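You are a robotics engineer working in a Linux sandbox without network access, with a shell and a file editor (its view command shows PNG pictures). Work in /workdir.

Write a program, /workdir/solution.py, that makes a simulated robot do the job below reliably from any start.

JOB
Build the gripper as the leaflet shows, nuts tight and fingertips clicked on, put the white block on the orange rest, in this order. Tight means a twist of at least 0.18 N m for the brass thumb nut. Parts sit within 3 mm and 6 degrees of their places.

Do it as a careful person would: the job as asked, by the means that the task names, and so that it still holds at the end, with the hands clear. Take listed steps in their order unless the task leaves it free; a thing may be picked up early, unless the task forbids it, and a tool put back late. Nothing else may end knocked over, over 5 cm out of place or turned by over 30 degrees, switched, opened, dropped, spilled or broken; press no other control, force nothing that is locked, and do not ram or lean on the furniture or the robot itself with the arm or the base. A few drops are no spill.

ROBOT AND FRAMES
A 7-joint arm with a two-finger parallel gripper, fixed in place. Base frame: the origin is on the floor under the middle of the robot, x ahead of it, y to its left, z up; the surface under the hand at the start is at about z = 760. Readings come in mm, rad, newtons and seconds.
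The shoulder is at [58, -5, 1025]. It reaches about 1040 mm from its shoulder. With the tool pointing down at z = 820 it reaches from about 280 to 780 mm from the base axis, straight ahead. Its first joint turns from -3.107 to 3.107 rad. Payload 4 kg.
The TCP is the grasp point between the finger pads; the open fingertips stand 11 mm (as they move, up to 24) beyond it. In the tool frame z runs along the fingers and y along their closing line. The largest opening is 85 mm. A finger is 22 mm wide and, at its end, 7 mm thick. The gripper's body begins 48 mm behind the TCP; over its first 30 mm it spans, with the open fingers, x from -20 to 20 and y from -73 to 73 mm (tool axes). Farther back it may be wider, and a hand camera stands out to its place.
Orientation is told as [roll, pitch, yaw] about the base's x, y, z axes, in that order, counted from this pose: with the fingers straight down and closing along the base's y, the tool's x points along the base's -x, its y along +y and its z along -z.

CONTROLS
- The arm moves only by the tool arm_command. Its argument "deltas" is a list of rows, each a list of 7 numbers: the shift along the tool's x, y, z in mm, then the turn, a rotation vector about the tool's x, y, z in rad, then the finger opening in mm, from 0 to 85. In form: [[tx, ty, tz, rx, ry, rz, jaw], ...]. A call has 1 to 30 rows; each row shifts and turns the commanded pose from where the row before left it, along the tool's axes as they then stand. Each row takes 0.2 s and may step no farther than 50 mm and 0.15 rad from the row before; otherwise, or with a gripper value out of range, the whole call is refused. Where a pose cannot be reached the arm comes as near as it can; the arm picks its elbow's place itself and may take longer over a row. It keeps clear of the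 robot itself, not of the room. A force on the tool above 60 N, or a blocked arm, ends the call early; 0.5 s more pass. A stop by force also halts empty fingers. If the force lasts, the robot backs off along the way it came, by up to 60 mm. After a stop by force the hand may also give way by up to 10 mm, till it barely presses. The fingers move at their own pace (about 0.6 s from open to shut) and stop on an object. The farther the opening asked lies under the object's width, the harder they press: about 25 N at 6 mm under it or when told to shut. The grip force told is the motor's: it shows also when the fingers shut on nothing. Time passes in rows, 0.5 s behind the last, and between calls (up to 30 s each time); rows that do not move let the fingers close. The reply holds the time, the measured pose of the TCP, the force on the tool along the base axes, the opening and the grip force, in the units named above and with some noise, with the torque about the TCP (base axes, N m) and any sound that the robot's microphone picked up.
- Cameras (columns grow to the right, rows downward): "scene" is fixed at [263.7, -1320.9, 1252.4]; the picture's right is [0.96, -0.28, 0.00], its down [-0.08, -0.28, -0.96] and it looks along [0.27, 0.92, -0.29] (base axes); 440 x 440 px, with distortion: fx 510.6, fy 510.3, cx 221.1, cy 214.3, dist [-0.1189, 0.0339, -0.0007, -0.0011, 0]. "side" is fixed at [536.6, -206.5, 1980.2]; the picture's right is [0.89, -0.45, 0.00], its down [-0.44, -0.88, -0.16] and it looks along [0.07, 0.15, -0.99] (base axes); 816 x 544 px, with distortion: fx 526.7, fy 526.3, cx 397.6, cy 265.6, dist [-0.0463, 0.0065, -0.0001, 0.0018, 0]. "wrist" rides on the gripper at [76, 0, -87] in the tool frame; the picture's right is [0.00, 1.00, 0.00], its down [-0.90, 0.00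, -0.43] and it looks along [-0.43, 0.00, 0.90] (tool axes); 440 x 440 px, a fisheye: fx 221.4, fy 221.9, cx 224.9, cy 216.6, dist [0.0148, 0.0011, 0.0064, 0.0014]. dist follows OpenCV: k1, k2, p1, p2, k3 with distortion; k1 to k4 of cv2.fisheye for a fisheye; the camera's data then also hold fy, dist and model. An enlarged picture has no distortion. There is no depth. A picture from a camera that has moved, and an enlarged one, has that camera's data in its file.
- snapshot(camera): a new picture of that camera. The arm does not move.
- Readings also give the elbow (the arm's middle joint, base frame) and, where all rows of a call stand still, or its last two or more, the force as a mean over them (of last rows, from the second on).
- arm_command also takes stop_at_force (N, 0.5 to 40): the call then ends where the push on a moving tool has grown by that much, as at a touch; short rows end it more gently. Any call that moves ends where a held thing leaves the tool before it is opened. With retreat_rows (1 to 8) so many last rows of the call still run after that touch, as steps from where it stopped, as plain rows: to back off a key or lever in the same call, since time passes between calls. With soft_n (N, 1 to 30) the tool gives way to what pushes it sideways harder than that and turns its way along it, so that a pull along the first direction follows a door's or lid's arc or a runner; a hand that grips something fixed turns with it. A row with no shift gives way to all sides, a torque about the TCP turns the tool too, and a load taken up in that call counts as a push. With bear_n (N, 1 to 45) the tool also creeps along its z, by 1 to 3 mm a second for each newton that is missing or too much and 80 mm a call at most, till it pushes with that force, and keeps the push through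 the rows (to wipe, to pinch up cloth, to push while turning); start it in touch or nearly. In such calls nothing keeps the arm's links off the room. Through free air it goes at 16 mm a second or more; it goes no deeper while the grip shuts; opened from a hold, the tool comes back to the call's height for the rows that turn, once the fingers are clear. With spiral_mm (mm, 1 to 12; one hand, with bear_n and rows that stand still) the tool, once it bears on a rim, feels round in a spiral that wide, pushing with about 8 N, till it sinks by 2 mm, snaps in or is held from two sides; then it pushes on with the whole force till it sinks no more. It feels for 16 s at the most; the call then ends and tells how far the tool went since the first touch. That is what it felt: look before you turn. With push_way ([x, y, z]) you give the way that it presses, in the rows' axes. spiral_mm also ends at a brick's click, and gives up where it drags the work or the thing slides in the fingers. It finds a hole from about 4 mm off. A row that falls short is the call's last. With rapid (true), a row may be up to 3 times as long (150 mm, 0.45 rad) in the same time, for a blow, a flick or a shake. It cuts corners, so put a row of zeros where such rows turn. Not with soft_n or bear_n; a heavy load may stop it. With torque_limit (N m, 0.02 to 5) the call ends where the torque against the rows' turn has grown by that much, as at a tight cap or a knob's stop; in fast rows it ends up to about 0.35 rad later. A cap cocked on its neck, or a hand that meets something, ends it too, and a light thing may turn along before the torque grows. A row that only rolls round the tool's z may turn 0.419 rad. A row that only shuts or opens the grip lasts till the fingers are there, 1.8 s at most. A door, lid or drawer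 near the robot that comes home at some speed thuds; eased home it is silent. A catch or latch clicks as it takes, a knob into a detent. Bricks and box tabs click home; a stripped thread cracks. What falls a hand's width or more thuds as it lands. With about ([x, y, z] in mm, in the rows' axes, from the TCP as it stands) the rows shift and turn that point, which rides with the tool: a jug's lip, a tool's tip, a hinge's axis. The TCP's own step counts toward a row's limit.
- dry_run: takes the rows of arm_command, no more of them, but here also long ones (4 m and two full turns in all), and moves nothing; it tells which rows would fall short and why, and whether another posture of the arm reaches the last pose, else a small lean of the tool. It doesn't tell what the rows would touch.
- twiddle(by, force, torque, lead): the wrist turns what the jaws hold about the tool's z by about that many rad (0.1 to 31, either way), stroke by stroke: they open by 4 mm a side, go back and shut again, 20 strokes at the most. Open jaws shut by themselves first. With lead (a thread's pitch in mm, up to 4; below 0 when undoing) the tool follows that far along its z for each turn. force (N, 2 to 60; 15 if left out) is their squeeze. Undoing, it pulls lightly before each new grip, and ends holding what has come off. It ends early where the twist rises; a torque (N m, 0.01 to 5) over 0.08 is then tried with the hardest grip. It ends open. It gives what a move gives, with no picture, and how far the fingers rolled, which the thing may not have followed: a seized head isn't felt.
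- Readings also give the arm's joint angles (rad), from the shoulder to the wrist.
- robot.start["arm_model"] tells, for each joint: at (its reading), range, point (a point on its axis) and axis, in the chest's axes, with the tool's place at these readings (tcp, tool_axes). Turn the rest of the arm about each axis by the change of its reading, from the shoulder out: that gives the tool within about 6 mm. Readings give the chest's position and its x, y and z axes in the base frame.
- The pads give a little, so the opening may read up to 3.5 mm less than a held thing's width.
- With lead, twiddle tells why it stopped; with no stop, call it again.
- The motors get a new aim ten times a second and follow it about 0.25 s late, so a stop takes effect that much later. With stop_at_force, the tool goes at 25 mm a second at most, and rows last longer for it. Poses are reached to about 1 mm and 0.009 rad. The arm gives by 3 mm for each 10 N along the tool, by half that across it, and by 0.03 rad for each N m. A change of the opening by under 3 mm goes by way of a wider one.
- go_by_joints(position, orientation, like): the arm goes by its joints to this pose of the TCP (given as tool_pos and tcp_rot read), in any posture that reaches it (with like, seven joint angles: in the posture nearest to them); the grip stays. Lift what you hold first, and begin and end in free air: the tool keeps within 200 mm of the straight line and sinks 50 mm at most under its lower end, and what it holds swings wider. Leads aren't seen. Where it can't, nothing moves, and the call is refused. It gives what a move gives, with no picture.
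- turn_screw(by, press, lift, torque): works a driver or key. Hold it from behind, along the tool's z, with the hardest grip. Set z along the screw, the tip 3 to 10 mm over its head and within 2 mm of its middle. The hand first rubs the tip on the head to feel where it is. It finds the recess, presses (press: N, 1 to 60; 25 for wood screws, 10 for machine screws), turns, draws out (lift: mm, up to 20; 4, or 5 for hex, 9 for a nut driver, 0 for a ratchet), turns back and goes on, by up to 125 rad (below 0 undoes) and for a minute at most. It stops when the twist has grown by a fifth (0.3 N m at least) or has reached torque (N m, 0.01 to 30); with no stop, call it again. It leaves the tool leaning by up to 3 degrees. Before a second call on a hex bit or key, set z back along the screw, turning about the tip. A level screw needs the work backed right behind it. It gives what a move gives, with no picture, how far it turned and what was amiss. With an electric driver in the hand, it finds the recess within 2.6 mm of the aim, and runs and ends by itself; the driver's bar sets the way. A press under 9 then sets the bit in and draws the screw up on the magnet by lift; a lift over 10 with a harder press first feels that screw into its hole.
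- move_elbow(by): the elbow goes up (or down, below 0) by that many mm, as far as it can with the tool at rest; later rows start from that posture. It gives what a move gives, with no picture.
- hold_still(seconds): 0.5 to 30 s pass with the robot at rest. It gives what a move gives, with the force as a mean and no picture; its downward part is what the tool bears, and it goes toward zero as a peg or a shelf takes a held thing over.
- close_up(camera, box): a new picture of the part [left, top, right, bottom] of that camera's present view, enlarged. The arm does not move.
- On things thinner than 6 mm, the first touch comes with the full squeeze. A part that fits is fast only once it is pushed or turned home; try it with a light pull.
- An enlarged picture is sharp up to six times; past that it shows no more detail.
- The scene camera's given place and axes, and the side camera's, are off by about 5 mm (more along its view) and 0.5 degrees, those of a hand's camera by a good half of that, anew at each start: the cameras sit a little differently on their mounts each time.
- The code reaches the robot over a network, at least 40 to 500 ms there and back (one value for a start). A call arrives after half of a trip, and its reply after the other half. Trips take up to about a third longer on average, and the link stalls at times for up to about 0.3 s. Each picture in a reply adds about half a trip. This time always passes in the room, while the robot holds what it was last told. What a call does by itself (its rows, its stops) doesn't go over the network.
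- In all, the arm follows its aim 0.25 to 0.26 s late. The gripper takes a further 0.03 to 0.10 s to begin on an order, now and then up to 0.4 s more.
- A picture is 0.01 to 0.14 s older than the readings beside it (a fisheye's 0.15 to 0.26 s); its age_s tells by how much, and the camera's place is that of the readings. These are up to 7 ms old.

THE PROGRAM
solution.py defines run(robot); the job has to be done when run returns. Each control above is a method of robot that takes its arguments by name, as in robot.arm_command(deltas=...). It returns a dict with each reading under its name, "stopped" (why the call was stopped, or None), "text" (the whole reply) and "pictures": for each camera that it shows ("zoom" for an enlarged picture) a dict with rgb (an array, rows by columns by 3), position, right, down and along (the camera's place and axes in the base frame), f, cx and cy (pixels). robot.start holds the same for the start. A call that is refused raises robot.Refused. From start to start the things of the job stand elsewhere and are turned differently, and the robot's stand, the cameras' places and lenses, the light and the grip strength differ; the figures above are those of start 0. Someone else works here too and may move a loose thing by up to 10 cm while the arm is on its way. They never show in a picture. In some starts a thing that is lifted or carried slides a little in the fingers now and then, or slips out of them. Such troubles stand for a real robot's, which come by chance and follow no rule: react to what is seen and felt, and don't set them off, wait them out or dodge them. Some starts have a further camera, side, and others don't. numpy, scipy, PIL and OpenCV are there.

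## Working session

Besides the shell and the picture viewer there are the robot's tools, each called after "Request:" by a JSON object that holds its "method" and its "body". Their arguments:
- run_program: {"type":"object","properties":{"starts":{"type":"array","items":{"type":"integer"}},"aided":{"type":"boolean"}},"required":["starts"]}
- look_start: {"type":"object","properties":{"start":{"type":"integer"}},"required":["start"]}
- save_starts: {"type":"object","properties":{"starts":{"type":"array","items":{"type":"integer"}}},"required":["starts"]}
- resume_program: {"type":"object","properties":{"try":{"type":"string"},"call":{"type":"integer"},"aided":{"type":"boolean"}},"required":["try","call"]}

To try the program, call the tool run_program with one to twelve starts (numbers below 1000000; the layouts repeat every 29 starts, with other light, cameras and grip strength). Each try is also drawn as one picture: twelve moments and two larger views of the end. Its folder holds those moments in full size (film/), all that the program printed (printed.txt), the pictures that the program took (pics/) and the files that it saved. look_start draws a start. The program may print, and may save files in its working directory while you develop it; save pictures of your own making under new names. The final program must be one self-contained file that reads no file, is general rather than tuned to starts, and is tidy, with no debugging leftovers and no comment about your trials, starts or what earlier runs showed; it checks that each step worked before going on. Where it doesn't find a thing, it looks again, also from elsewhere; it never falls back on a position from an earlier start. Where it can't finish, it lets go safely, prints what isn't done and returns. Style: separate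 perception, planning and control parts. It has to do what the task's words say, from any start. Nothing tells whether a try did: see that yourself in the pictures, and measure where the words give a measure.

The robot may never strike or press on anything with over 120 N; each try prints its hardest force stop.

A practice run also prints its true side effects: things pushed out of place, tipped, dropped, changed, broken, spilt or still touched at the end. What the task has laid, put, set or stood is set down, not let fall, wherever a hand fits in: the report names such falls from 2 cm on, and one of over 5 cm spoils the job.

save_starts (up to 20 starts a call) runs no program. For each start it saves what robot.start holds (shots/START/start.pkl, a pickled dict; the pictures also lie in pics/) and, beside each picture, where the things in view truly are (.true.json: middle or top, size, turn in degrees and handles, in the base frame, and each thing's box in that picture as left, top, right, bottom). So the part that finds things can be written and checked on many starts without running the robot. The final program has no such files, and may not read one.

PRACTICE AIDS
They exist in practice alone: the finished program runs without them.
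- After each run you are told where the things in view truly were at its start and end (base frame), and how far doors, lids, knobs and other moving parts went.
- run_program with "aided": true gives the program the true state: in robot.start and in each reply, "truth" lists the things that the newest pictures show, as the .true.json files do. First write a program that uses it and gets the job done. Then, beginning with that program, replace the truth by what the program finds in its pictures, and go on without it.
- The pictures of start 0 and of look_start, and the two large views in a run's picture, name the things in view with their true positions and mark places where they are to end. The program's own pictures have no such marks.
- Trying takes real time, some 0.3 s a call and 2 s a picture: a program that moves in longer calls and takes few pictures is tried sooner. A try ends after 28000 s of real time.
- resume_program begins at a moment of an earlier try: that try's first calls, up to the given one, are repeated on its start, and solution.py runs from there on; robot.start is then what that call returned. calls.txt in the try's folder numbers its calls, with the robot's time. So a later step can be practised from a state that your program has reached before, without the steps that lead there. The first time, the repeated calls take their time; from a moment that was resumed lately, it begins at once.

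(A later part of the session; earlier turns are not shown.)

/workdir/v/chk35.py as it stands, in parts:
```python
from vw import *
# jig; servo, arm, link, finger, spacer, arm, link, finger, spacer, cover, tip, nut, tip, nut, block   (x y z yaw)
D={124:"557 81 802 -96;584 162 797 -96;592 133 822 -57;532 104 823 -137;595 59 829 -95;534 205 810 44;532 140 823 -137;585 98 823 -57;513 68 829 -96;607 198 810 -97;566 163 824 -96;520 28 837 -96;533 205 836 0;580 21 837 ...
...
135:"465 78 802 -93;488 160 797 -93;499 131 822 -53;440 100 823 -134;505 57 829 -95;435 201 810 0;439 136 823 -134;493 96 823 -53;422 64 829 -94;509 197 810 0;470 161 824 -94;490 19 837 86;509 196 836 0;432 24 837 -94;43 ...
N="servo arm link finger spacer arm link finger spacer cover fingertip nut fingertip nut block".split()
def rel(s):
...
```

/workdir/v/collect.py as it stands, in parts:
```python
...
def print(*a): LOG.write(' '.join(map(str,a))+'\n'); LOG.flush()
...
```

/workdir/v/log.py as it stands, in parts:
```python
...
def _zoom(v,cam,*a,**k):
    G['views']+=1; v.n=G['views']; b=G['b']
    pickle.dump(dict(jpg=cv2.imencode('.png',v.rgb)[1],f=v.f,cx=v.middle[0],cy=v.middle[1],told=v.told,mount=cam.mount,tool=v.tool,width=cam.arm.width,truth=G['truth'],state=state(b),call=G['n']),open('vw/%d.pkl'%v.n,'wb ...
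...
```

View /workdir/runs/035_start134/film.png

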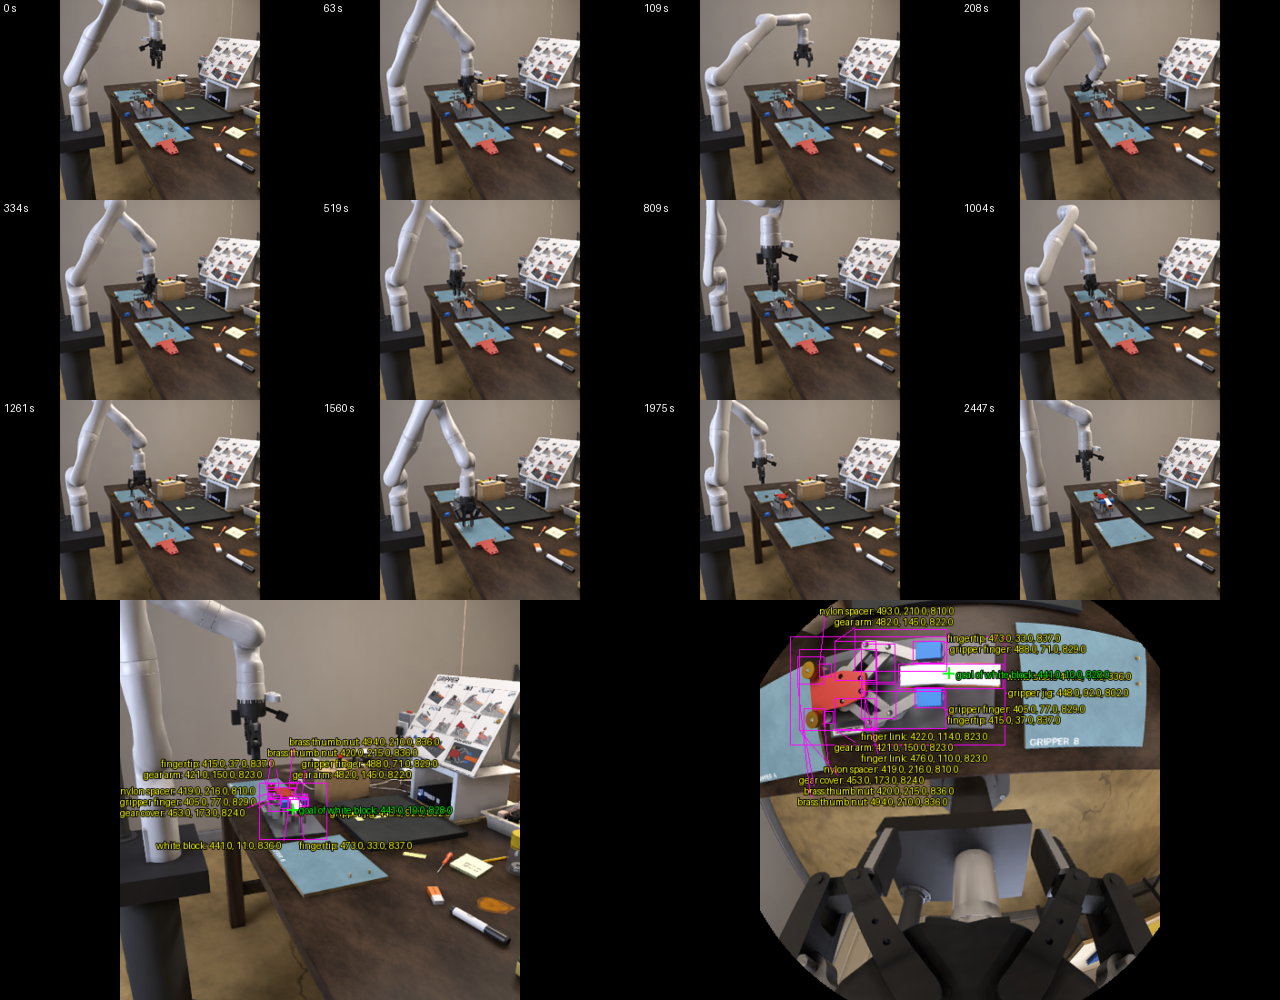

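```bash
cd /workdir; grep -B1 "hold_still" runs/035_start134/calls.txt | grep go_by_joints; ls runs/035_start134/pics | sed -n '1,12p'; for n in $(grep -B1 "hold_still" runs/035_start134/calls.txt | grep go_by_joints | cut -d' ' -f1); do sed -n "$((n-9)),$((n+8))p" runs/035_start134/calls.txt | tr '\n' ';'; echo; done; for r in runs/035*; do echo -n "$(grep -c twiddle $r/calls.txt) "; done
```

```text
499 965.2 s go_by_joints
522 1010.9 s go_by_joints
000_scene.json
000_scene.png
000_side.json
000_side.png
000_wrist.json
000_wrist.png
005_zoom.json
005_zoom.png
009_zoom.json
009_zoom.png
012_zoom.json
012_zoom.png
490 937.8 s close_up;491 947.4 s go_by_joints;492 950.1 s arm_command;493 950.2 s close_up;494 953.8 s arm_command;495 954.9 s arm_command;496 957.9 s arm_command;497 959.2 s arm_command;498 963.6 s arm_command;499 965.2 s go_by_joints;500 966.3 s hold_still;501 967.6 s arm_command;502 972.8 s go_by_joints;503 974.2 s arm_command;504 974.4 s close_up;505 978.3 s go_by_joints;506 979.3 s arm_command;507 979.5 s close_up;
513 992.2 s close_up;514 995.5 s go_by_joints;515 998.2 s arm_command;516 998.4 s close_up;517 1001.8 s arm_command;518 1002.8 s arm_command;519 1004.1 s arm_command;520 1005.6 s arm_command;521 1009.6 s arm_command;522 1010.9 s go_by_joints;523 1012.1 s hold_still;524 1013.5 s arm_command;525 1017.1 s go_by_joints;526 1018.8 s arm_command;527 1019.0 s close_up;528 1021.1 s go_by_joints;529 1022.1 s arm_command;530 1022.3 s close_up;
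6 6 6 6 6 6 6 7 6 6 6 6 
```

```bash
cd /workdir; python - <<'EOF'
import cv2,numpy as np,glob
ims=[]
for n in (490,493,504,513,516,527):
    im=cv2.imread('runs/035_start134/pics/%03d_zoom.png'%n); s=400/max(im.shape[:2]); im=cv2.resize(im,None,fx=s,fy=s,interpolation=cv2.INTER_AREA)
    c=np.zeros((400,400,3),np.uint8); c[:im.shape[0],:im.shape[1]]=im; cv2.putText(c,str(n),(5,20),0,0.7,(0,255,255),2); ims.append(c)
cv2.imwrite('v/a134.png',np.vstack([np.hstack(ims[:3]),np.hstack(ims[3:])]))
EOF
cmp solution.py runs/035_start134/solution.py && echo same
```

```text
same[ WARN:0@0.024] global loadsave.cpp:275 findDecoder imread_('runs/035_start134/pics/504_zoom.png'): can't open/read file: check file path/integrity
Traceback (most recent call last):
  File "<stdin>", line 4, in <module>
AttributeError: 'NoneType' object has no attribute 'shape'
```

View /workdir/v/a134.png

```text
The path /workdir/v/a134.png does not exist. Please provide a valid path.
```

```bash
cd /workdir; ls runs/035_start134/pics | grep png | awk -F_ '$1>=478 && $1<=540' | tr '\n' ' '; echo; awk '$1>=478 && $1<=540' runs/035_start134/calls.txt | grep close_up | cut -d' ' -f1 | tr '\n' ' '
```

```text
478_zoom.png 481_zoom.png 484_zoom.png 487_zoom.png 490_zoom.png 493_zoom.png 497_zoom.png 508_zoom.png 511_zoom.png 514_zoom.png 517_zoom.png 520_zoom.png 523_zoom.png 527_zoom.png 530_zoom.png 533_zoom.png 537_zoom.png 540_zoom.png 
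480 483 487 490 493 504 507 510 513 516 527 530 533 536 539 
```

```bash
cd /workdir; python - <<'EOF'
import cv2,numpy as np,glob
calls=[int(l.split()[0]) for l in open('runs/035_start134/calls.txt') if 'close_up' in l]
pics=sorted(glob.glob('runs/035_start134/pics/*_zoom.png'),key=lambda f:int(f.split('/')[-1].split('_')[0]))
print(len(calls),len(pics)); M=dict(zip(calls,pics)); ims=[]
for n in (490,493,504,513,516,527):
    im=cv2.imread(M[n]); s=400/max(im.shape[:2]); im=cv2.resize(im,None,fx=s,fy=s,interpolation=cv2.INTER_AREA)
    c=np.zeros((400,400,3),np.uint8); c[:im.shape[0],:im.shape[1]]=im; cv2.putText(c,str(n),(5,20),0,0.7,(0,255,255),2); ims.append(c)
cv2.imwrite('v/a134.png',np.vstack([np.hstack(ims[:3]),np.hstack(ims[3:])]))
EOF
```

```text
274 274
```

View /workdir/v/a134.png

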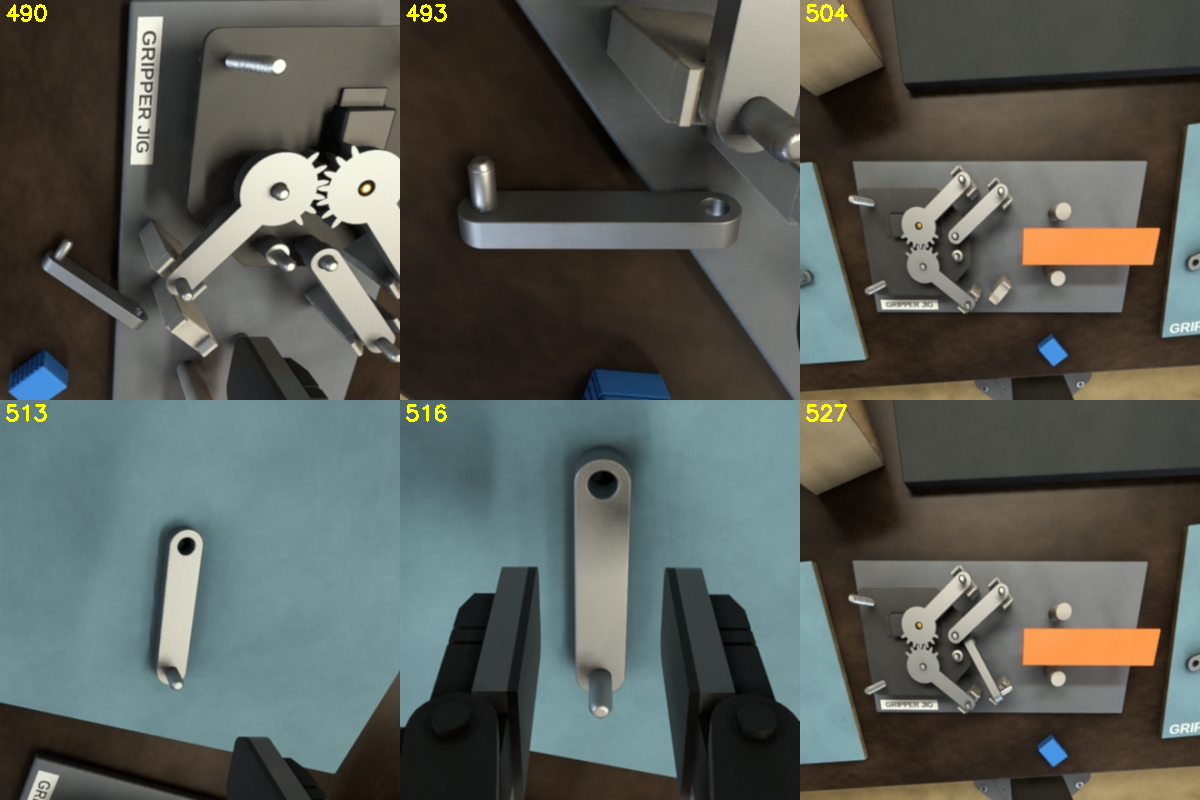

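Request:
{"method": "run_program", "body": {"starts": [136,137,138,139,140,141,142,143,144,145,146,147]}}

```text
start 136: the program ran to its end; ended at 1541 s after 680 calls; force stops 0; side effects: none; picture: runs/036_start136/film.png
truly, at the start (base frame, mm): gripper jig middle [560.0, 73.0, 802.0], turned -91.0 degrees; gripper servo middle [455.0, 271.0, 793.0], turned 174.0 degrees; gear arm middle [498.0, 588.0, 770.0], turned 163.0 degrees; finger link middle [412.0, 491.0, 778.0], turned -6.0 degrees; gripper finger middle [597.0, -161.0, 778.0], turned -90.0 degrees; nylon spacer middle [593.0, -387.0, 770.0], turned -173.0 degrees; gear arm middle [522.0, 288.0, 780.0], turned 110.0 degrees; finger link middle [636.0, 566.0, 766.0], turned -56.0 degrees; gripper finger middle [523.0, -161.0, 778.0], turned -90.0 degrees; nylon spacer middle [395.0, -238.0, 770.0], turned -178.0 degrees; gear cover middle [475.0, -393.0, 770.0], turned 156.0 degrees; fingertip middle [403.0, -98.0, 769.0], turned 24.0 degrees; brass thumb nut middle [444.0, 15.0, 767.0], turned 80.0 degrees; fingertip middle [516.0, -283.0, 778.0], turned -145.0 degrees; brass thumb nut middle [441.0, 160.0, 767.0], turned 125.0 degrees; white block middle [798.0, 210.0, 883.0]
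truly, at the end (base frame, mm): gripper jig middle [560.0, 73.0, 802.0], turned -91.0 degrees; gripper servo middle [580.0, 156.0, 797.0], turned -91.0 degrees; gear arm middle [591.0, 129.0, 822.0], turned -52.0 degrees; finger link middle [533.0, 94.0, 823.0], turned -131.0 degrees; gripper finger middle [601.0, 55.0, 829.0], turned -91.0 degrees; nylon spacer middle [525.0, 195.0, 810.0], turned 101.0 degrees; gear arm middle [531.0, 129.0, 823.0], turned -131.0 degrees; finger link middle [587.0, 93.0, 823.0], turned -51.0 degrees; gripper finger middle [518.0, 57.0, 829.0], turned -90.0 degrees; nylon spacer middle [599.0, 194.0, 810.0], turned -121.0 degrees; gear cover middle [562.0, 156.0, 824.0], turned -91.0 degrees; fingertip middle [588.0, 16.0, 837.0], turned 89.0 degrees; brass thumb nut middle [525.0, 195.0, 836.0], turned -82.0 degrees; fingertip middle [530.0, 18.0, 837.0], turned -91.0 degrees; brass thumb nut middle [599.0, 194.0, 836.0], turned -173.0 degrees; white block middle [559.0, -10.0, 836.0]
The gripper is built and the block is on its rest.

start 137: the program ran to its end; ended at 1549 s after 725 calls; force stops 0; side effects: none; picture: runs/036_start137/film.png
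truly, at the start (base frame, mm): gripper jig middle [465.0, 40.0, 802.0], turned -90.0 degrees; gripper servo middle [578.0, 266.0, 770.0], turned 63.0 degrees; gear arm middle [532.0, 473.0, 778.0], turned 40.0 degrees; finger link middle [301.0, 156.0, 770.0], turned -109.0 degrees; gripper finger middle [522.0, -246.0, 778.0], turned -80.0 degrees; nylon spacer middle [345.0, -243.0, 780.0], turned -123.0 degrees; gear arm middle [529.0, 360.0, 780.0], turned -5.0 degrees; finger link middle [390.0, 385.0, 780.0], turned -128.0 degrees; gripper finger middle [476.0, -478.0, 774.0], turned -106.0 degrees; nylon spacer middle [554.0, -355.0, 770.0], turned 93.0 degrees; gear cover middle [350.0, -373.0, 774.0], turned 34.0 degrees; fingertip middle [339.0, 69.0, 769.0], turned -62.0 degrees; brass thumb nut middle [342.0, -40.0, 767.0], turned -100.0 degrees; fingertip middle [445.0, -265.0, 778.0], turned -1.0 degrees; brass thumb nut middle [308.0, 538.0, 767.0], turned 153.0 degrees; white block middle [696.0, 183.0, 883.0]
truly, at the end (base frame, mm): gripper jig middle [465.0, 40.0, 802.0], turned -90.0 degrees; gripper servo middle [483.0, 123.0, 797.0], turned -89.0 degrees; gear arm middle [495.0, 95.0, 822.0], turned -51.0 degrees; finger link middle [438.0, 60.0, 823.0], turned -130.0 degrees; gripper finger middle [505.0, 22.0, 829.0], turned -90.0 degrees; nylon spacer middle [427.0, 161.0, 810.0], turned 74.0 degrees; gear arm middle [435.0, 95.0, 823.0], turned -130.0 degrees; finger link middle [491.0, 60.0, 823.0], turned -50.0 degrees; gripper finger middle [423.0, 21.0, 829.0], turned -89.0 degrees; nylon spacer middle [502.0, 162.0, 810.0], turned -12.0 degrees; gear cover middle [465.0, 123.0, 824.0], turned -90.0 degrees; fingertip middle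 [493.0, -17.0, 837.0], turned -90.0 degrees; brass thumb nut middle [502.0, 161.0, 836.0], turned -43.0 degrees; fingertip middle [436.0, -17.0, 837.0], turned -90.0 degrees; brass thumb nut middle [428.0, 161.0, 836.0], turned 123.0 degrees; white block middle [465.0, -42.0, 836.0]
Setback in fitting the spacer: a move ended early (stopped in row 10: the held thing left the tool; the commanded pose is now the measured one).
The gripper is built and the block is on its rest.

start 138: the program ran to its end; ended at 1921 s after 897 calls; force stops 0; side effects: none; picture: runs/036_start138/film.png
truly, at the start (base frame, mm): gripper jig middle [420.0, 204.0, 802.0], turned -91.0 degrees; gripper servo middle [456.0, 633.0, 793.0], turned 11.0 degrees; gear arm middle [487.0, 435.0, 780.0], turned -140.0 degrees; finger link middle [277.0, 662.0, 766.0], turned -173.0 degrees; gripper finger middle [345.0, -205.0, 778.0], turned 159.0 degrees; nylon spacer middle [392.0, -285.0, 770.0], turned 72.0 degrees; gear arm middle [347.0, 424.0, 780.0], turned 90.0 degrees; finger link middle [255.0, 342.0, 770.0], turned -134.0 degrees; gripper finger middle [373.0, -61.0, 778.0], turned -90.0 degrees; nylon spacer middle [496.0, -102.0, 770.0], turned 147.0 degrees; gear cover middle [495.0, -308.0, 769.0], turned -70.0 degrees; fingertip middle [501.0, -192.0, 774.0], turned 159.0 degrees; brass thumb nut middle [276.0, 523.0, 777.0], turned 148.0 degrees; fingertip middle [251.0, 200.0, 769.0], turned 143.0 degrees; brass thumb nut middle [370.0, 550.0, 777.0], turned -149.0 degrees; white block middle [703.0, 332.0, 883.0]
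truly, at the end (base frame, mm): gripper jig middle [420.0, 204.0, 802.0], turned -91.0 degrees; gripper servo middle [439.0, 287.0, 797.0], turned -91.0 degrees; gear arm middle [451.0, 259.0, 822.0], turned -50.0 degrees; finger link middle [393.0, 225.0, 823.0], turned -132.0 degrees; gripper finger middle [461.0, 187.0, 829.0], turned -92.0 degrees; nylon spacer middle [459.0, 326.0, 810.0], turned -83.0 degrees; gear arm middle [391.0, 261.0, 823.0], turned -132.0 degrees; finger link middle [447.0, 225.0, 823.0], turned -50.0 degrees; gripper finger middle [378.0, 189.0, 829.0], turned -91.0 degrees; nylon spacer middle [385.0, 326.0, 810.0], turned -95.0 degrees; gear cover middle [422.0, 287.0, 824.0], turned -91.0 degrees; fingertip middle [389.0, 149.0, 837.0], turned -91.0 degrees; brass thumb nut middle [459.0, 325.0, 836.0], turned 112.0 degrees; fingertip middle [448.0, 148.0, 838.0], turned 87.0 degrees; brass thumb nut middle [385.0, 326.0, 836.0], turned -55.0 degrees; white block middle [418.0, 123.0, 836.0]
Setback in fitting the fingertip: it did not click.
Setback in fitting the fingertip: the hand met something on its way down.
The gripper is built and the block is on its rest.

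start 139: the program ran to its end; ended at 1758 s after 807 calls; force stops 0; side effects: none; picture: runs/036_start139/film.png
truly, at the start (base frame, mm): gripper jig middle [565.0, 90.0, 802.0], turned -90.0 degrees; gripper servo middle [670.0, 489.0, 770.0], turned 114.0 degrees; gear arm middle [623.0, 573.0, 770.0], turned -10.0 degrees; finger link middle [584.0, 277.0, 780.0], turned 138.0 degrees; gripper finger middle [464.0, -146.0, 778.0], turned -75.0 degrees; nylon spacer middle [612.0, -420.0, 770.0], turned 118.0 degrees; gear arm middle [405.0, 184.0, 770.0], turned 87.0 degrees; finger link middle [438.0, 261.0, 770.0], turned 3.0 degrees; gripper finger middle [650.0, -314.0, 776.0], turned -176.0 degrees; nylon spacer middle [553.0, -244.0, 780.0], turned -71.0 degrees; gear cover middle [422.0, -297.0, 774.0], turned -111.0 degrees; fingertip middle [550.0, -298.0, 778.0], turned 27.0 degrees; brass thumb nut middle [469.0, 393.0, 777.0], turned -26.0 degrees; fingertip middle [562.0, -401.0, 769.0], turned -105.0 degrees; brass thumb nut middle [401.0, 512.0, 767.0], turned 125.0 degrees; white block middle [772.0, 234.0, 883.0]
truly, at the end (base frame, mm): gripper jig middle [565.0, 90.0, 802.0], turned -90.0 degrees; gripper servo middle [583.0, 174.0, 797.0], turned -89.0 degrees; gear arm middle [595.0, 146.0, 822.0], turned -50.0 degrees; finger link middle [539.0, 110.0, 823.0], turned -130.0 degrees; gripper finger middle [606.0, 73.0, 829.0], turned -89.0 degrees; nylon spacer middle [603.0, 211.0, 810.0], turned -95.0 degrees; gear arm middle [535.0, 146.0, 823.0], turned -131.0 degrees; finger link middle [592.0, 110.0, 823.0], turned -50.0 degrees; gripper finger middle [524.0, 73.0, 829.0], turned -89.0 degrees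; nylon spacer middle [528.0, 211.0, 810.0], turned -132.0 degrees; gear cover middle [566.0, 173.0, 824.0], turned -90.0 degrees; fingertip middle [537.0, 34.0, 837.0], turned -89.0 degrees; brass thumb nut middle [528.0, 211.0, 836.0], turned 117.0 degrees; fingertip middle [594.0, 34.0, 837.0], turned 90.0 degrees; brass thumb nut middle [602.0, 211.0, 836.0], turned -162.0 degrees; white block middle [566.0, 8.0, 836.0]
The gripper is built and the block is on its rest.

start 140: the program ran to its end; ended at 1437 s after 641 calls; force stops 0; side effects: none; picture: runs/036_start140/film.png
truly, at the start (base frame, mm): gripper jig middle [518.0, 78.0, 802.0], turned -95.0 degrees; gripper servo middle [535.0, 283.0, 793.0], turned -101.0 degrees; gear arm middle [600.0, 314.0, 770.0], turned -102.0 degrees; finger link middle [367.0, 259.0, 770.0], turned -18.0 degrees; gripper finger middle [598.0, -356.0, 778.0], turned -99.0 degrees; nylon spacer middle [351.0, -292.0, 770.0], turned 170.0 degrees; gear arm middle [403.0, 579.0, 770.0], turned -158.0 degrees; finger link middle [385.0, 467.0, 780.0], turned 41.0 degrees; gripper finger middle [481.0, -165.0, 778.0], turned -89.0 degrees; nylon spacer middle [532.0, -388.0, 768.0], turned -9.0 degrees; gear cover middle [437.0, -287.0, 774.0], turned 91.0 degrees; fingertip middle [518.0, -281.0, 778.0], turned 101.0 degrees; brass thumb nut middle [390.0, 182.0, 767.0], turned 73.0 degrees; fingertip middle [583.0, -253.0, 778.0], turned 160.0 degrees; brass thumb nut middle [534.0, 402.0, 777.0], turned -117.0 degrees; white block middle [747.0, 209.0, 883.0]
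truly, at the end (base frame, mm): gripper jig middle [518.0, 78.0, 802.0], turned -95.0 degrees; gripper servo middle [544.0, 159.0, 797.0], turned -95.0 degrees; gear arm middle [553.0, 130.0, 822.0], turned -56.0 degrees; finger link middle [547.0, 95.0, 823.0], turned -56.0 degrees; gripper finger middle [557.0, 56.0, 829.0], turned -95.0 degrees; nylon spacer middle [493.0, 202.0, 810.0], turned -31.0 degrees; gear arm middle [494.0, 136.0, 823.0], turned -135.0 degrees; finger link middle [494.0, 100.0, 823.0], turned -135.0 degrees; gripper finger middle [476.0, 63.0, 829.0], turned -95.0 degrees; nylon spacer middle [567.0, 196.0, 810.0], turned 11.0 degrees; gear cover middle [526.0, 160.0, 824.0], turned -95.0 degrees; fingertip middle [541.0, 19.0, 838.0], turned -95.0 degrees; brass thumb nut middle [567.0, 195.0, 836.0], turned -29.0 degrees; fingertip middle [484.0, 23.0, 837.0], turned -95.0 degrees; brass thumb nut middle [493.0, 202.0, 836.0], turned -63.0 degrees; white block middle [512.0, -4.0, 836.0]
The gripper is built and the block is on its rest.

start 141: the program ran to its end; ended at 1553 s after 698 calls; force stops 0; side effects: none; picture: runs/036_start141/film.png
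truly, at the start (base frame, mm): gripper jig middle [415.0, 90.0, 802.0], turned -90.0 degrees; gripper servo middle [395.0, 427.0, 793.0], turned 44.0 degrees; gear arm middle [501.0, 520.0, 770.0], turned 111.0 degrees; finger link middle [385.0, 506.0, 780.0], turned 120.0 degrees; gripper finger middle [447.0, -161.0, 778.0], turned -90.0 degrees; nylon spacer middle [314.0, -37.0, 770.0], turned 136.0 degrees; gear arm middle [261.0, 455.0, 777.0], turned -118.0 degrees; finger link middle [408.0, 608.0, 775.0], turned 165.0 degrees; gripper finger middle [373.0, -161.0, 778.0], turned -90.0 degrees; nylon spacer middle [505.0, -142.0, 768.0], turned -91.0 degrees; gear cover middle [283.0, -281.0, 774.0], turned -103.0 degrees; fingertip middle [402.0, -369.0, 775.0], turned 63.0 degrees; brass thumb nut middle [269.0, 183.0, 767.0], turned -133.0 degrees; fingertip middle [502.0, -323.0, 769.0], turned -89.0 degrees; brass thumb nut middle [491.0, 373.0, 777.0], turned -1.0 degrees; white block middle [677.0, 229.0, 883.0]
truly, at the end (base frame, mm): gripper jig middle [415.0, 90.0, 802.0], turned -90.0 degrees; gripper servo middle [433.0, 172.0, 797.0], turned -90.0 degrees; gear arm middle [445.0, 145.0, 822.0], turned -49.0 degrees; finger link middle [442.0, 110.0, 823.0], turned -49.0 degrees; gripper finger middle [457.0, 72.0, 829.0], turned -90.0 degrees; nylon spacer middle [452.0, 211.0, 810.0], turned -164.0 degrees; gear arm middle [385.0, 145.0, 823.0], turned -130.0 degrees; finger link middle [388.0, 109.0, 823.0], turned -130.0 degrees; gripper finger middle [373.0, 71.0, 829.0], turned -90.0 degrees; nylon spacer middle [377.0, 211.0, 810.0], turned 112.0 degrees; gear cover middle [415.0, 172.0, 824.0], turned -90.0 degrees; fingertip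 middle [445.0, 34.0, 837.0], turned 90.0 degrees; brass thumb nut middle [452.0, 211.0, 836.0], turned 20.0 degrees; fingertip middle [386.0, 32.0, 837.0], turned -90.0 degrees; brass thumb nut middle [378.0, 211.0, 836.0], turned -14.0 degrees; white block middle [414.0, 7.0, 836.0]
The gripper is built and the block is on its rest.

start 142: the program ran to its end; ended at 1692 s after 740 calls; force stops 0; side effects: none; picture: runs/036_start142/film.png
truly, at the start (base frame, mm): gripper jig middle [429.0, 134.0, 802.0], turned -88.0 degrees; gripper servo middle [628.0, 549.0, 770.0], turned 119.0 degrees; gear arm middle [546.0, 445.0, 780.0], turned -30.0 degrees; finger link middle [449.0, 452.0, 780.0], turned -149.0 degrees; gripper finger middle [547.0, -111.0, 778.0], turned -90.0 degrees; nylon spacer middle [352.0, -167.0, 770.0], turned 177.0 degrees; gear arm middle [577.0, 114.0, 770.0], turned -68.0 degrees; finger link middle [468.0, 527.0, 780.0], turned 56.0 degrees; gripper finger middle [473.0, -111.0, 778.0], turned -90.0 degrees; nylon spacer middle [562.0, -218.0, 780.0], turned -144.0 degrees; gear cover middle [431.0, -271.0, 774.0], turned 89.0 degrees; fingertip middle [400.0, -113.0, 778.0], turned 120.0 degrees; brass thumb nut middle [569.0, 220.0, 767.0], turned -86.0 degrees; fingertip middle [567.0, -4.0, 769.0], turned 63.0 degrees; brass thumb nut middle [540.0, 601.0, 770.0], turned 167.0 degrees; white block middle [776.0, 267.0, 883.0]
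truly, at the end (base frame, mm): gripper jig middle [429.0, 134.0, 802.0], turned -88.0 degrees; gripper servo middle [444.0, 217.0, 797.0], turned -88.0 degrees; gear arm middle [457.0, 191.0, 822.0], turned -47.0 degrees; finger link middle [455.0, 155.0, 823.0], turned -47.0 degrees; gripper finger middle [470.0, 118.0, 829.0], turned -89.0 degrees; nylon spacer middle [462.0, 256.0, 810.0], turned -127.0 degrees; gear arm middle [398.0, 189.0, 823.0], turned -129.0 degrees; finger link middle [402.0, 153.0, 823.0], turned -129.0 degrees; gripper finger middle [389.0, 115.0, 829.0], turned -88.0 degrees; nylon spacer middle [389.0, 254.0, 810.0], turned 156.0 degrees; gear cover middle [427.0, 217.0, 824.0], turned -88.0 degrees; fingertip middle [402.0, 76.0, 837.0], turned 92.0 degrees; brass thumb nut middle [462.0, 256.0, 836.0], turned -17.0 degrees; fingertip middle [459.0, 78.0, 837.0], turned 92.0 degrees; brass thumb nut middle [388.0, 253.0, 836.0], turned 151.0 degrees; white block middle [432.0, 52.0, 836.0]
The gripper is built and the block is on its rest.

start 143: the program ran to its end; ended at 1538 s after 682 calls; force stops 0; side effects: none; picture: runs/036_start143/film.png
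truly, at the start (base frame, mm): gripper jig middle [474.0, 195.0, 802.0], turned -91.0 degrees; gripper servo middle [482.0, 605.0, 793.0], turned -172.0 degrees; gear arm middle [518.0, 463.0, 780.0], turned -136.0 degrees; finger link middle [302.0, 420.0, 770.0], turned 68.0 degrees; gripper finger middle [505.0, -40.0, 778.0], turned 115.0 degrees; nylon spacer middle [520.0, -310.0, 770.0], turned -114.0 degrees; gear arm middle [540.0, 553.0, 780.0], turned -4.0 degrees; finger link middle [384.0, 549.0, 780.0], turned 179.0 degrees; gripper finger middle [433.0, -45.0, 778.0], turned -88.0 degrees; nylon spacer middle [302.0, -178.0, 770.0], turned 96.0 degrees; gear cover middle [392.0, -168.0, 774.0], turned 92.0 degrees; fingertip middle [378.0, -281.0, 769.0], turned 105.0 degrees; brass thumb nut middle [508.0, 377.0, 777.0], turned 166.0 degrees; fingertip middle [324.0, 186.0, 769.0], turned -179.0 degrees; brass thumb nut middle [294.0, 317.0, 767.0], turned 40.0 degrees; white block middle [741.0, 344.0, 883.0]
truly, at the end (base frame, mm): gripper jig middle [474.0, 195.0, 802.0], turned -91.0 degrees; gripper servo middle [494.0, 277.0, 797.0], turned -91.0 degrees; gear arm middle [505.0, 250.0, 822.0], turned -52.0 degrees; finger link middle [501.0, 214.0, 823.0], turned -52.0 degrees; gripper finger middle [514.0, 176.0, 829.0], turned -91.0 degrees; nylon spacer middle [440.0, 316.0, 810.0], turned -164.0 degrees; gear arm middle [446.0, 251.0, 823.0], turned -130.0 degrees; finger link middle [448.0, 215.0, 823.0], turned -131.0 degrees; gripper finger middle [432.0, 177.0, 829.0], turned -92.0 degrees; nylon spacer middle [513.0, 315.0, 810.0], turned -89.0 degrees; gear cover middle [476.0, 277.0, 824.0], turned -91.0 degrees; fingertip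 middle [501.0, 138.0, 837.0], turned -91.0 degrees; brass thumb nut middle [440.0, 317.0, 836.0], turned 167.0 degrees; fingertip middle [443.0, 137.0, 837.0], turned 89.0 degrees; brass thumb nut middle [514.0, 315.0, 836.0], turned -179.0 degrees; white block middle [473.0, 113.0, 836.0]
Setback in fitting the cover: a move ended early (stopped in row 18: the held thing left the tool; the commanded pose is now the measured one).
The gripper is built and the block is on its rest.

start 144: the program ran to its end; ended at 1752 s after 809 calls; force stops 0; side effects: none; picture: runs/036_start144/film.png
truly, at the start (base frame, mm): gripper jig middle [503.0, 93.0, 802.0], turned -88.0 degrees; gripper servo middle [539.0, 584.0, 783.0], turned 132.0 degrees; gear arm middle [584.0, 379.0, 781.0], turned -156.0 degrees; finger link middle [390.0, 507.0, 780.0], turned 24.0 degrees; gripper finger middle [536.0, -179.0, 778.0], turned -85.0 degrees; nylon spacer middle [470.0, -420.0, 770.0], turned 41.0 degrees; gear arm middle [373.0, 157.0, 770.0], turned -92.0 degrees; finger link middle [403.0, 572.0, 770.0], turned -50.0 degrees; gripper finger middle [364.0, -337.0, 773.0], turned -94.0 degrees; nylon spacer middle [574.0, -76.0, 770.0], turned -87.0 degrees; gear cover middle [497.0, -317.0, 774.0], turned -150.0 degrees; fingertip middle [401.0, -127.0, 778.0], turned -162.0 degrees; brass thumb nut middle [480.0, 374.0, 777.0], turned 27.0 degrees; fingertip middle [381.0, -23.0, 769.0], turned 152.0 degrees; brass thumb nut middle [599.0, 500.0, 767.0], turned -139.0 degrees; white block middle [737.0, 236.0, 883.0]
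truly, at the end (base frame, mm): gripper jig middle [503.0, 93.0, 802.0], turned -88.0 degrees; gripper servo middle [519.0, 177.0, 797.0], turned -88.0 degrees; gear arm middle [531.0, 150.0, 822.0], turned -49.0 degrees; finger link middle [476.0, 112.0, 823.0], turned -127.0 degrees; gripper finger middle [545.0, 75.0, 829.0], turned -87.0 degrees; nylon spacer middle [536.0, 216.0, 810.0], turned 136.0 degrees; gear arm middle [471.0, 147.0, 823.0], turned -127.0 degrees; finger link middle [529.0, 114.0, 823.0], turned -49.0 degrees; gripper finger middle [463.0, 72.0, 829.0], turned -88.0 degrees; nylon spacer middle [462.0, 213.0, 810.0], turned 50.0 degrees; gear cover middle [501.0, 176.0, 824.0], turned -88.0 degrees; fingertip middle [477.0, 34.0, 837.0], turned -89.0 degrees; brass thumb nut middle [462.0, 213.0, 836.0], turned 151.0 degrees; fingertip middle [535.0, 36.0, 837.0], turned 93.0 degrees; brass thumb nut middle [536.0, 215.0, 836.0], turned -179.0 degrees; white block middle [507.0, 12.0, 836.0]
Setback in fitting the spacer: it is no longer where it was seen.
Setback in fitting the cover: the fingers did not get a good hold of it.
Setback in fitting the white block: the fingers did not get a good hold of it.
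The gripper is built and the block is on its rest.

start 145: the program ran to its end; ended at 1539 s after 721 calls; force stops 0; side effects: none; picture: runs/036_start145/film.png
truly, at the start (base frame, mm): gripper jig middle [498.0, 33.0, 802.0], turned -89.0 degrees; gripper servo middle [429.0, 505.0, 789.0], turned 96.0 degrees; gear arm middle [628.0, 506.0, 777.0], turned -131.0 degrees; finger link middle [503.0, 425.0, 780.0], turned 46.0 degrees; gripper finger middle [597.0, -211.0, 778.0], turned -90.0 degrees; nylon spacer middle [662.0, -366.0, 768.0], turned -95.0 degrees; gear arm middle [565.0, 304.0, 780.0], turned -1.0 degrees; finger link middle [519.0, 514.0, 770.0], turned -170.0 degrees; gripper finger middle [392.0, -240.0, 768.0], turned -102.0 degrees; nylon spacer middle [493.0, -329.0, 780.0], turned 179.0 degrees; gear cover middle [586.0, -502.0, 764.0], turned 168.0 degrees; fingertip middle [458.0, -428.0, 769.0], turned -36.0 degrees; brass thumb nut middle [432.0, 378.0, 777.0], turned 23.0 degrees; fingertip middle [571.0, -339.0, 778.0], turned -175.0 degrees; brass thumb nut middle [643.0, 238.0, 772.0], turned -123.0 degrees; white block middle [797.0, 169.0, 883.0]
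truly, at the end (base frame, mm): gripper jig middle [497.0, 33.0, 802.0], turned -89.0 degrees; gripper servo middle [514.0, 117.0, 797.0], turned -89.0 degrees; gear arm middle [526.0, 89.0, 822.0], turned -49.0 degrees; finger link middle [470.0, 52.0, 823.0], turned -130.0 degrees; gripper finger middle [539.0, 16.0, 829.0], turned -89.0 degrees; nylon spacer middle [532.0, 155.0, 810.0], turned 55.0 degrees; gear arm middle [466.0, 88.0, 823.0], turned -130.0 degrees; finger link middle [524.0, 54.0, 823.0], turned -49.0 degrees; gripper finger middle [456.0, 14.0, 829.0], turned -88.0 degrees; nylon spacer middle [457.0, 153.0, 810.0], turned -66.0 degrees; gear cover middle [496.0, 115.0, 824.0], turned -89.0 degrees; fingertip middle [527.0, -23.0, 837.0], turned 91.0 degrees; brass thumb nut middle [532.0, 154.0, 836.0], turned 177.0 degrees; fingertip middle [469.0, -25.0, 837.0], turned -89.0 degrees; brass thumb nut middle [458.0, 153.0, 836.0], turned 89.0 degrees; white block middle [499.0, -49.0, 836.0]
Setback in fitting the white block: the fingers did not get a good hold of it.
The gripper is built and the block is on its rest.

start 146: the program ran to its end; ended at 1464 s after 652 calls; force stops 0; side effects: none; picture: runs/036_start146/film.png
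truly, at the start (base frame, mm): gripper jig middle [465.0, 40.0, 802.0], turned -90.0 degrees; gripper servo middle [380.0, 522.0, 783.0], turned 126.0 degrees; gear arm middle [498.0, 242.0, 780.0], turned 74.0 degrees; finger link middle [316.0, 506.0, 770.0], turned 53.0 degrees; gripper finger middle [506.0, -227.0, 778.0], turned -88.0 degrees; nylon spacer middle [406.0, -242.0, 780.0], turned 20.0 degrees; gear arm middle [353.0, 318.0, 780.0], turned 36.0 degrees; finger link middle [397.0, 415.0, 780.0], turned 138.0 degrees; gripper finger middle [363.0, -327.0, 778.0], turned -8.0 degrees; nylon spacer middle [303.0, -406.0, 770.0], turned 75.0 degrees; gear cover middle [435.0, -434.0, 773.0], turned 86.0 degrees; fingertip middle [529.0, -404.0, 778.0], turned 82.0 degrees; brass thumb nut middle [348.0, 26.0, 767.0], turned 10.0 degrees; fingertip middle [455.0, -202.0, 778.0], turned 87.0 degrees; brass thumb nut middle [459.0, 511.0, 767.0], turned 179.0 degrees; white block middle [695.0, 179.0, 883.0]
truly, at the end (base frame, mm): gripper jig middle [465.0, 40.0, 802.0], turned -90.0 degrees; gripper servo middle [482.0, 122.0, 797.0], turned -90.0 degrees; gear arm middle [494.0, 95.0, 822.0], turned -50.0 degrees; finger link middle [491.0, 59.0, 823.0], turned -50.0 degrees; gripper finger middle [506.0, 21.0, 829.0], turned -90.0 degrees; nylon spacer middle [427.0, 161.0, 810.0], turned -18.0 degrees; gear arm middle [435.0, 95.0, 823.0], turned -129.0 degrees; finger link middle [438.0, 59.0, 823.0], turned -129.0 degrees; gripper finger middle [424.0, 21.0, 829.0], turned -90.0 degrees; nylon spacer middle [501.0, 161.0, 810.0], turned -117.0 degrees; gear cover middle [464.0, 122.0, 824.0], turned -90.0 degrees; fingertip middle [436.0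, -18.0, 837.0], turned 90.0 degrees; brass thumb nut middle [427.0, 161.0, 836.0], turned -158.0 degrees; fingertip middle [493.0, -18.0, 837.0], turned 90.0 degrees; brass thumb nut middle [501.0, 161.0, 836.0], turned 166.0 degrees; white block middle [464.0, -42.0, 836.0]
The gripper is built and the block is on its rest.

start 147: the program ran to its end; ended at 1623 s after 699 calls; force stops 0; side effects: none; picture: runs/036_start147/film.png
truly, at the start (base frame, mm): gripper jig middle [394.0, 45.0, 802.0], turned -106.0 degrees; gripper servo middle [500.0, 363.0, 793.0], turned 174.0 degrees; gear arm middle [448.0, 526.0, 770.0], turned 21.0 degrees; finger link middle [547.0, 495.0, 770.0], turned 117.0 degrees; gripper finger middle [497.0, -211.0, 778.0], turned -90.0 degrees; nylon spacer middle [397.0, -463.0, 770.0], turned -52.0 degrees; gear arm middle [537.0, 286.0, 780.0], turned -40.0 degrees; finger link middle [436.0, 307.0, 780.0], turned 52.0 degrees; gripper finger middle [423.0, -211.0, 778.0], turned -90.0 degrees; nylon spacer middle [445.0, -432.0, 770.0], turned 67.0 degrees; gear cover middle [378.0, -332.0, 774.0], turned 90.0 degrees; fingertip middle [525.0, -398.0, 778.0], turned 137.0 degrees; brass thumb nut middle [545.0, 408.0, 771.0], turned 111.0 degrees; fingertip middle [540.0, -97.0, 769.0], turned 86.0 degrees; brass thumb nut middle [315.0, 269.0, 771.0], turned 48.0 degrees; white block middle [708.0, 186.0, 883.0]
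truly, at the end (base frame, mm): gripper jig middle [394.0, 45.0, 802.0], turned -106.0 degrees; gripper servo middle [434.0, 120.0, 797.0], turned -106.0 degrees; gear arm middle [437.0, 91.0, 822.0], turned -67.0 degrees; finger link middle [374.0, 72.0, 823.0], turned -146.0 degrees; gripper finger middle [429.0, 16.0, 829.0], turned -104.0 degrees; nylon spacer middle [392.0, 172.0, 810.0], turned -155.0 degrees; gear arm middle [380.0, 107.0, 823.0], turned -146.0 degrees; finger link middle [425.0, 57.0, 823.0], turned -66.0 degrees; gripper finger middle [350.0, 39.0, 829.0], turned -104.0 degrees; nylon spacer middle [463.0, 152.0, 810.0], turned -107.0 degrees; gear cover middle [417.0, 124.0, 824.0], turned -106.0 degrees; fingertip middle [351.0, -2.0, 837.0], turned 74.0 degrees; brass thumb nut middle [463.0, 151.0, 836.0], turned -76.0 degrees; fingertip middle [407.0, -19.0, 837.0], turned -106.0 degrees; brass thumb nut middle [391.0, 171.0, 836.0], turned -103.0 degrees; white block middle [373.0, -35.0, 836.0]
Setback in fitting the spacer: a move ended early (stopped in row 18: the held thing left the tool; the commanded pose is now the measured one).
The gripper is built and the block is on its rest.
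```

```bash
cd /workdir; python - <<'EOF'
s=open('v/chk35.py').read()
D='''D={136:"560 73 802 -91;580 156 797 -91;591 129 822 -52;533 94 823 -131;601 55 829 -91;525 195 810 0;531 129 823 -131;587 93 823 -51;518 57 829 -90;599 194 810 0;562 156 824 -91;588 16 837 89;525 195 836 0;530 18 837 -91;599 194 836 0;559 -10 836 0",
137:"465 40 802 -90;483 123 797 -89;495 95 822 -51;438 60 823 -130;505 22 829 -90;427 161 810 0;435 95 823 -130;491 60 823 -50;423 21 829 -89;502 162 810 0;465 123 824 -90;493 -17 837 -90;502 161 836 0;436 -17 837 -90;428 161 836 0;465 -42 836 0",
138:"420 204 802 -91;439 287 797 -91;451 259 822 -50;393 225 823 -132;461 187 829 -92;459 326 810 0;391 261 823 -132;447 225 823 -50;378 189 829 -91;385 326 810 0;422 287 824 -91;389 149 837 -91;459 325 836 0;448 148 838 87;385 326 836 0;418 123 836 0",
139:"565 90 802 -90;583 174 797 -89;595 146 822 -50;539 110 823 -130;606 73 829 -89;603 211 810 0;535 146 823 -131;592 110 823 -50;524 73 829 -89;528 211 810 0;566 173 824 -90;537 34 837 -89;528 211 836 0;594 34 837 90;602 211 836 0;566 8 836 0",
140:"518 78 802 -95;544 159 797 -95;553 130 822 -56;547 95 823 -56;557 56 829 -95;493 202 810 0;494 136 823 -135;494 100 823 -135;476 63 829 -95;567 196 810 0;526 160 824 -95;541 19 838 -95;567 195 836 0;484 23 837 -95;493 202 836 0;512 -4 836 0",
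141:"415 90 802 -90;433 172 797 -90;445 145 822 -49;442 110 823 -49;457 72 829 -90;452 211 810 0;385 145 823 -130;388 109 823 -130;373 71 829 -90;377 211 810 0;415 172 824 -90;445 34 837 90;452 211 836 0;386 32 837 -90;378 211 836 0;414 7 836 0",
142:"429 134 802 -88;444 217 797 -88;457 191 822 -47;455 155 823 -47;470 118 829 -89;462 256 810 0;398 189 823 -129;402 153 823 -129;389 115 829 -88;389 254 810 0;427 217 824 -88;402 76 837 92;462 256 836 0;459 78 837 92;388 253 836 0;432 52 836 0",
143:"474 195 802 -91;494 277 797 -91;505 250 822 -52;501 214 823 -52;514 176 829 -91;440 316 810 0;446 251 823 -130;448 215 823 -131;432 177 829 -92;513 315 810 0;476 277 824 -91;501 138 837 -91;440 317 836 0;443 137 837 89;514 315 836 0;473 113 836 0",
144:"503 93 802 -88;519 177 797 -88;531 150 822 -49;476 112 823 -127;545 75 829 -87;536 216 810 0;471 147 823 -127;529 114 823 -49;463 72 829 -88;462 213 810 0;501 176 824 -88;477 34 837 -89;462 213 836 0;535 36 837 93;536 215 836 0;507 12 836 0",
145:"497 33 802 -89;514 117 797 -89;526 89 822 -49;470 52 823 -130;539 16 829 -89;532 155 810 0;466 88 823 -130;524 54 823 -49;456 14 829 -88;457 153 810 0;496 115 824 -89;527 -23 837 91;532 154 836 0;469 -25 837 -89;458 153 836 0;499 -49 836 0",
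146:"465 40 802 -90;482 122 797 -90;494 95 822 -50;491 59 823 -50;506 21 829 -90;427 161 810 0;435 95 823 -129;438 59 823 -129;424 21 829 -90;501 161 810 0;464 122 824 -90;436 -18 837 90;427 161 836 0;493 -18 837 90;501 161 836 0;464 -42 836 0",
147:"394 45 802 -106;434 120 797 -106;437 91 822 -67;374 72 823 -146;429 16 829 -104;392 172 810 0;380 107 823 -146;425 57 823 -66;350 39 829 -104;463 152 810 0;417 124 824 -106;351 -2 837 74;463 151 836 0;407 -19 837 -106;391 171 836 0;373 -35 836 0"}
'''
open('v/chk36.py','w').write('from vw import *\n'+D+s[s.index('N="servo'):])
EOF
./py v/chk36.py; for r in runs/036*; do echo -n "$(grep -c twiddle $r/calls.txt) "; done; echo
python - <<'EOF'
import cv2,numpy as np,glob
R='runs/036_start138'
L=[l.split() for l in open(R+'/calls.txt')]
last=max(int(l[0]) for l in L if 'twiddle' in l)
calls=[int(l[0]) for l in L if 'close_up' in l]
pics=sorted(glob.glob(R+'/pics/*_zoom.png'),key=lambda f:int(f.split('/')[-1].split('_')[0]))
M=dict(zip(calls,pics)); sel=[c for c in calls if c>last][2:]; print(len(calls),len(pics),len(sel)); ims=[]
for n in sel:
    im=cv2.imread(M[n]); s=160/max(im.shape[:2]); im=cv2.resize(im,None,fx=s,fy=s,interpolation=cv2.INTER_AREA)
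    c=np.zeros((160,160,3),np.uint8); c[:im.shape[0],:im.shape[1]]=im[:160,:160]; cv2.putText(c,str(n),(3,14),0,0.5,(0,255,255),1); ims.append(c)
while len(ims)%10: ims.append(np.zeros_like(ims[0]))
cv2.imwrite('v/a138.png',np.vstack([np.hstack(ims[i:i+10]) for i in range(0,len(ims),10)]))
EOF
```

```text
6 6 6 6 6 6 6 6 6 6 6 6 
207 207 55Traceback (most recent call last):
  File "/workdir/v/chk36.py", line 18, in <module>
    ref=rel(D[129])
            ~^^^^^
KeyError: 129
```

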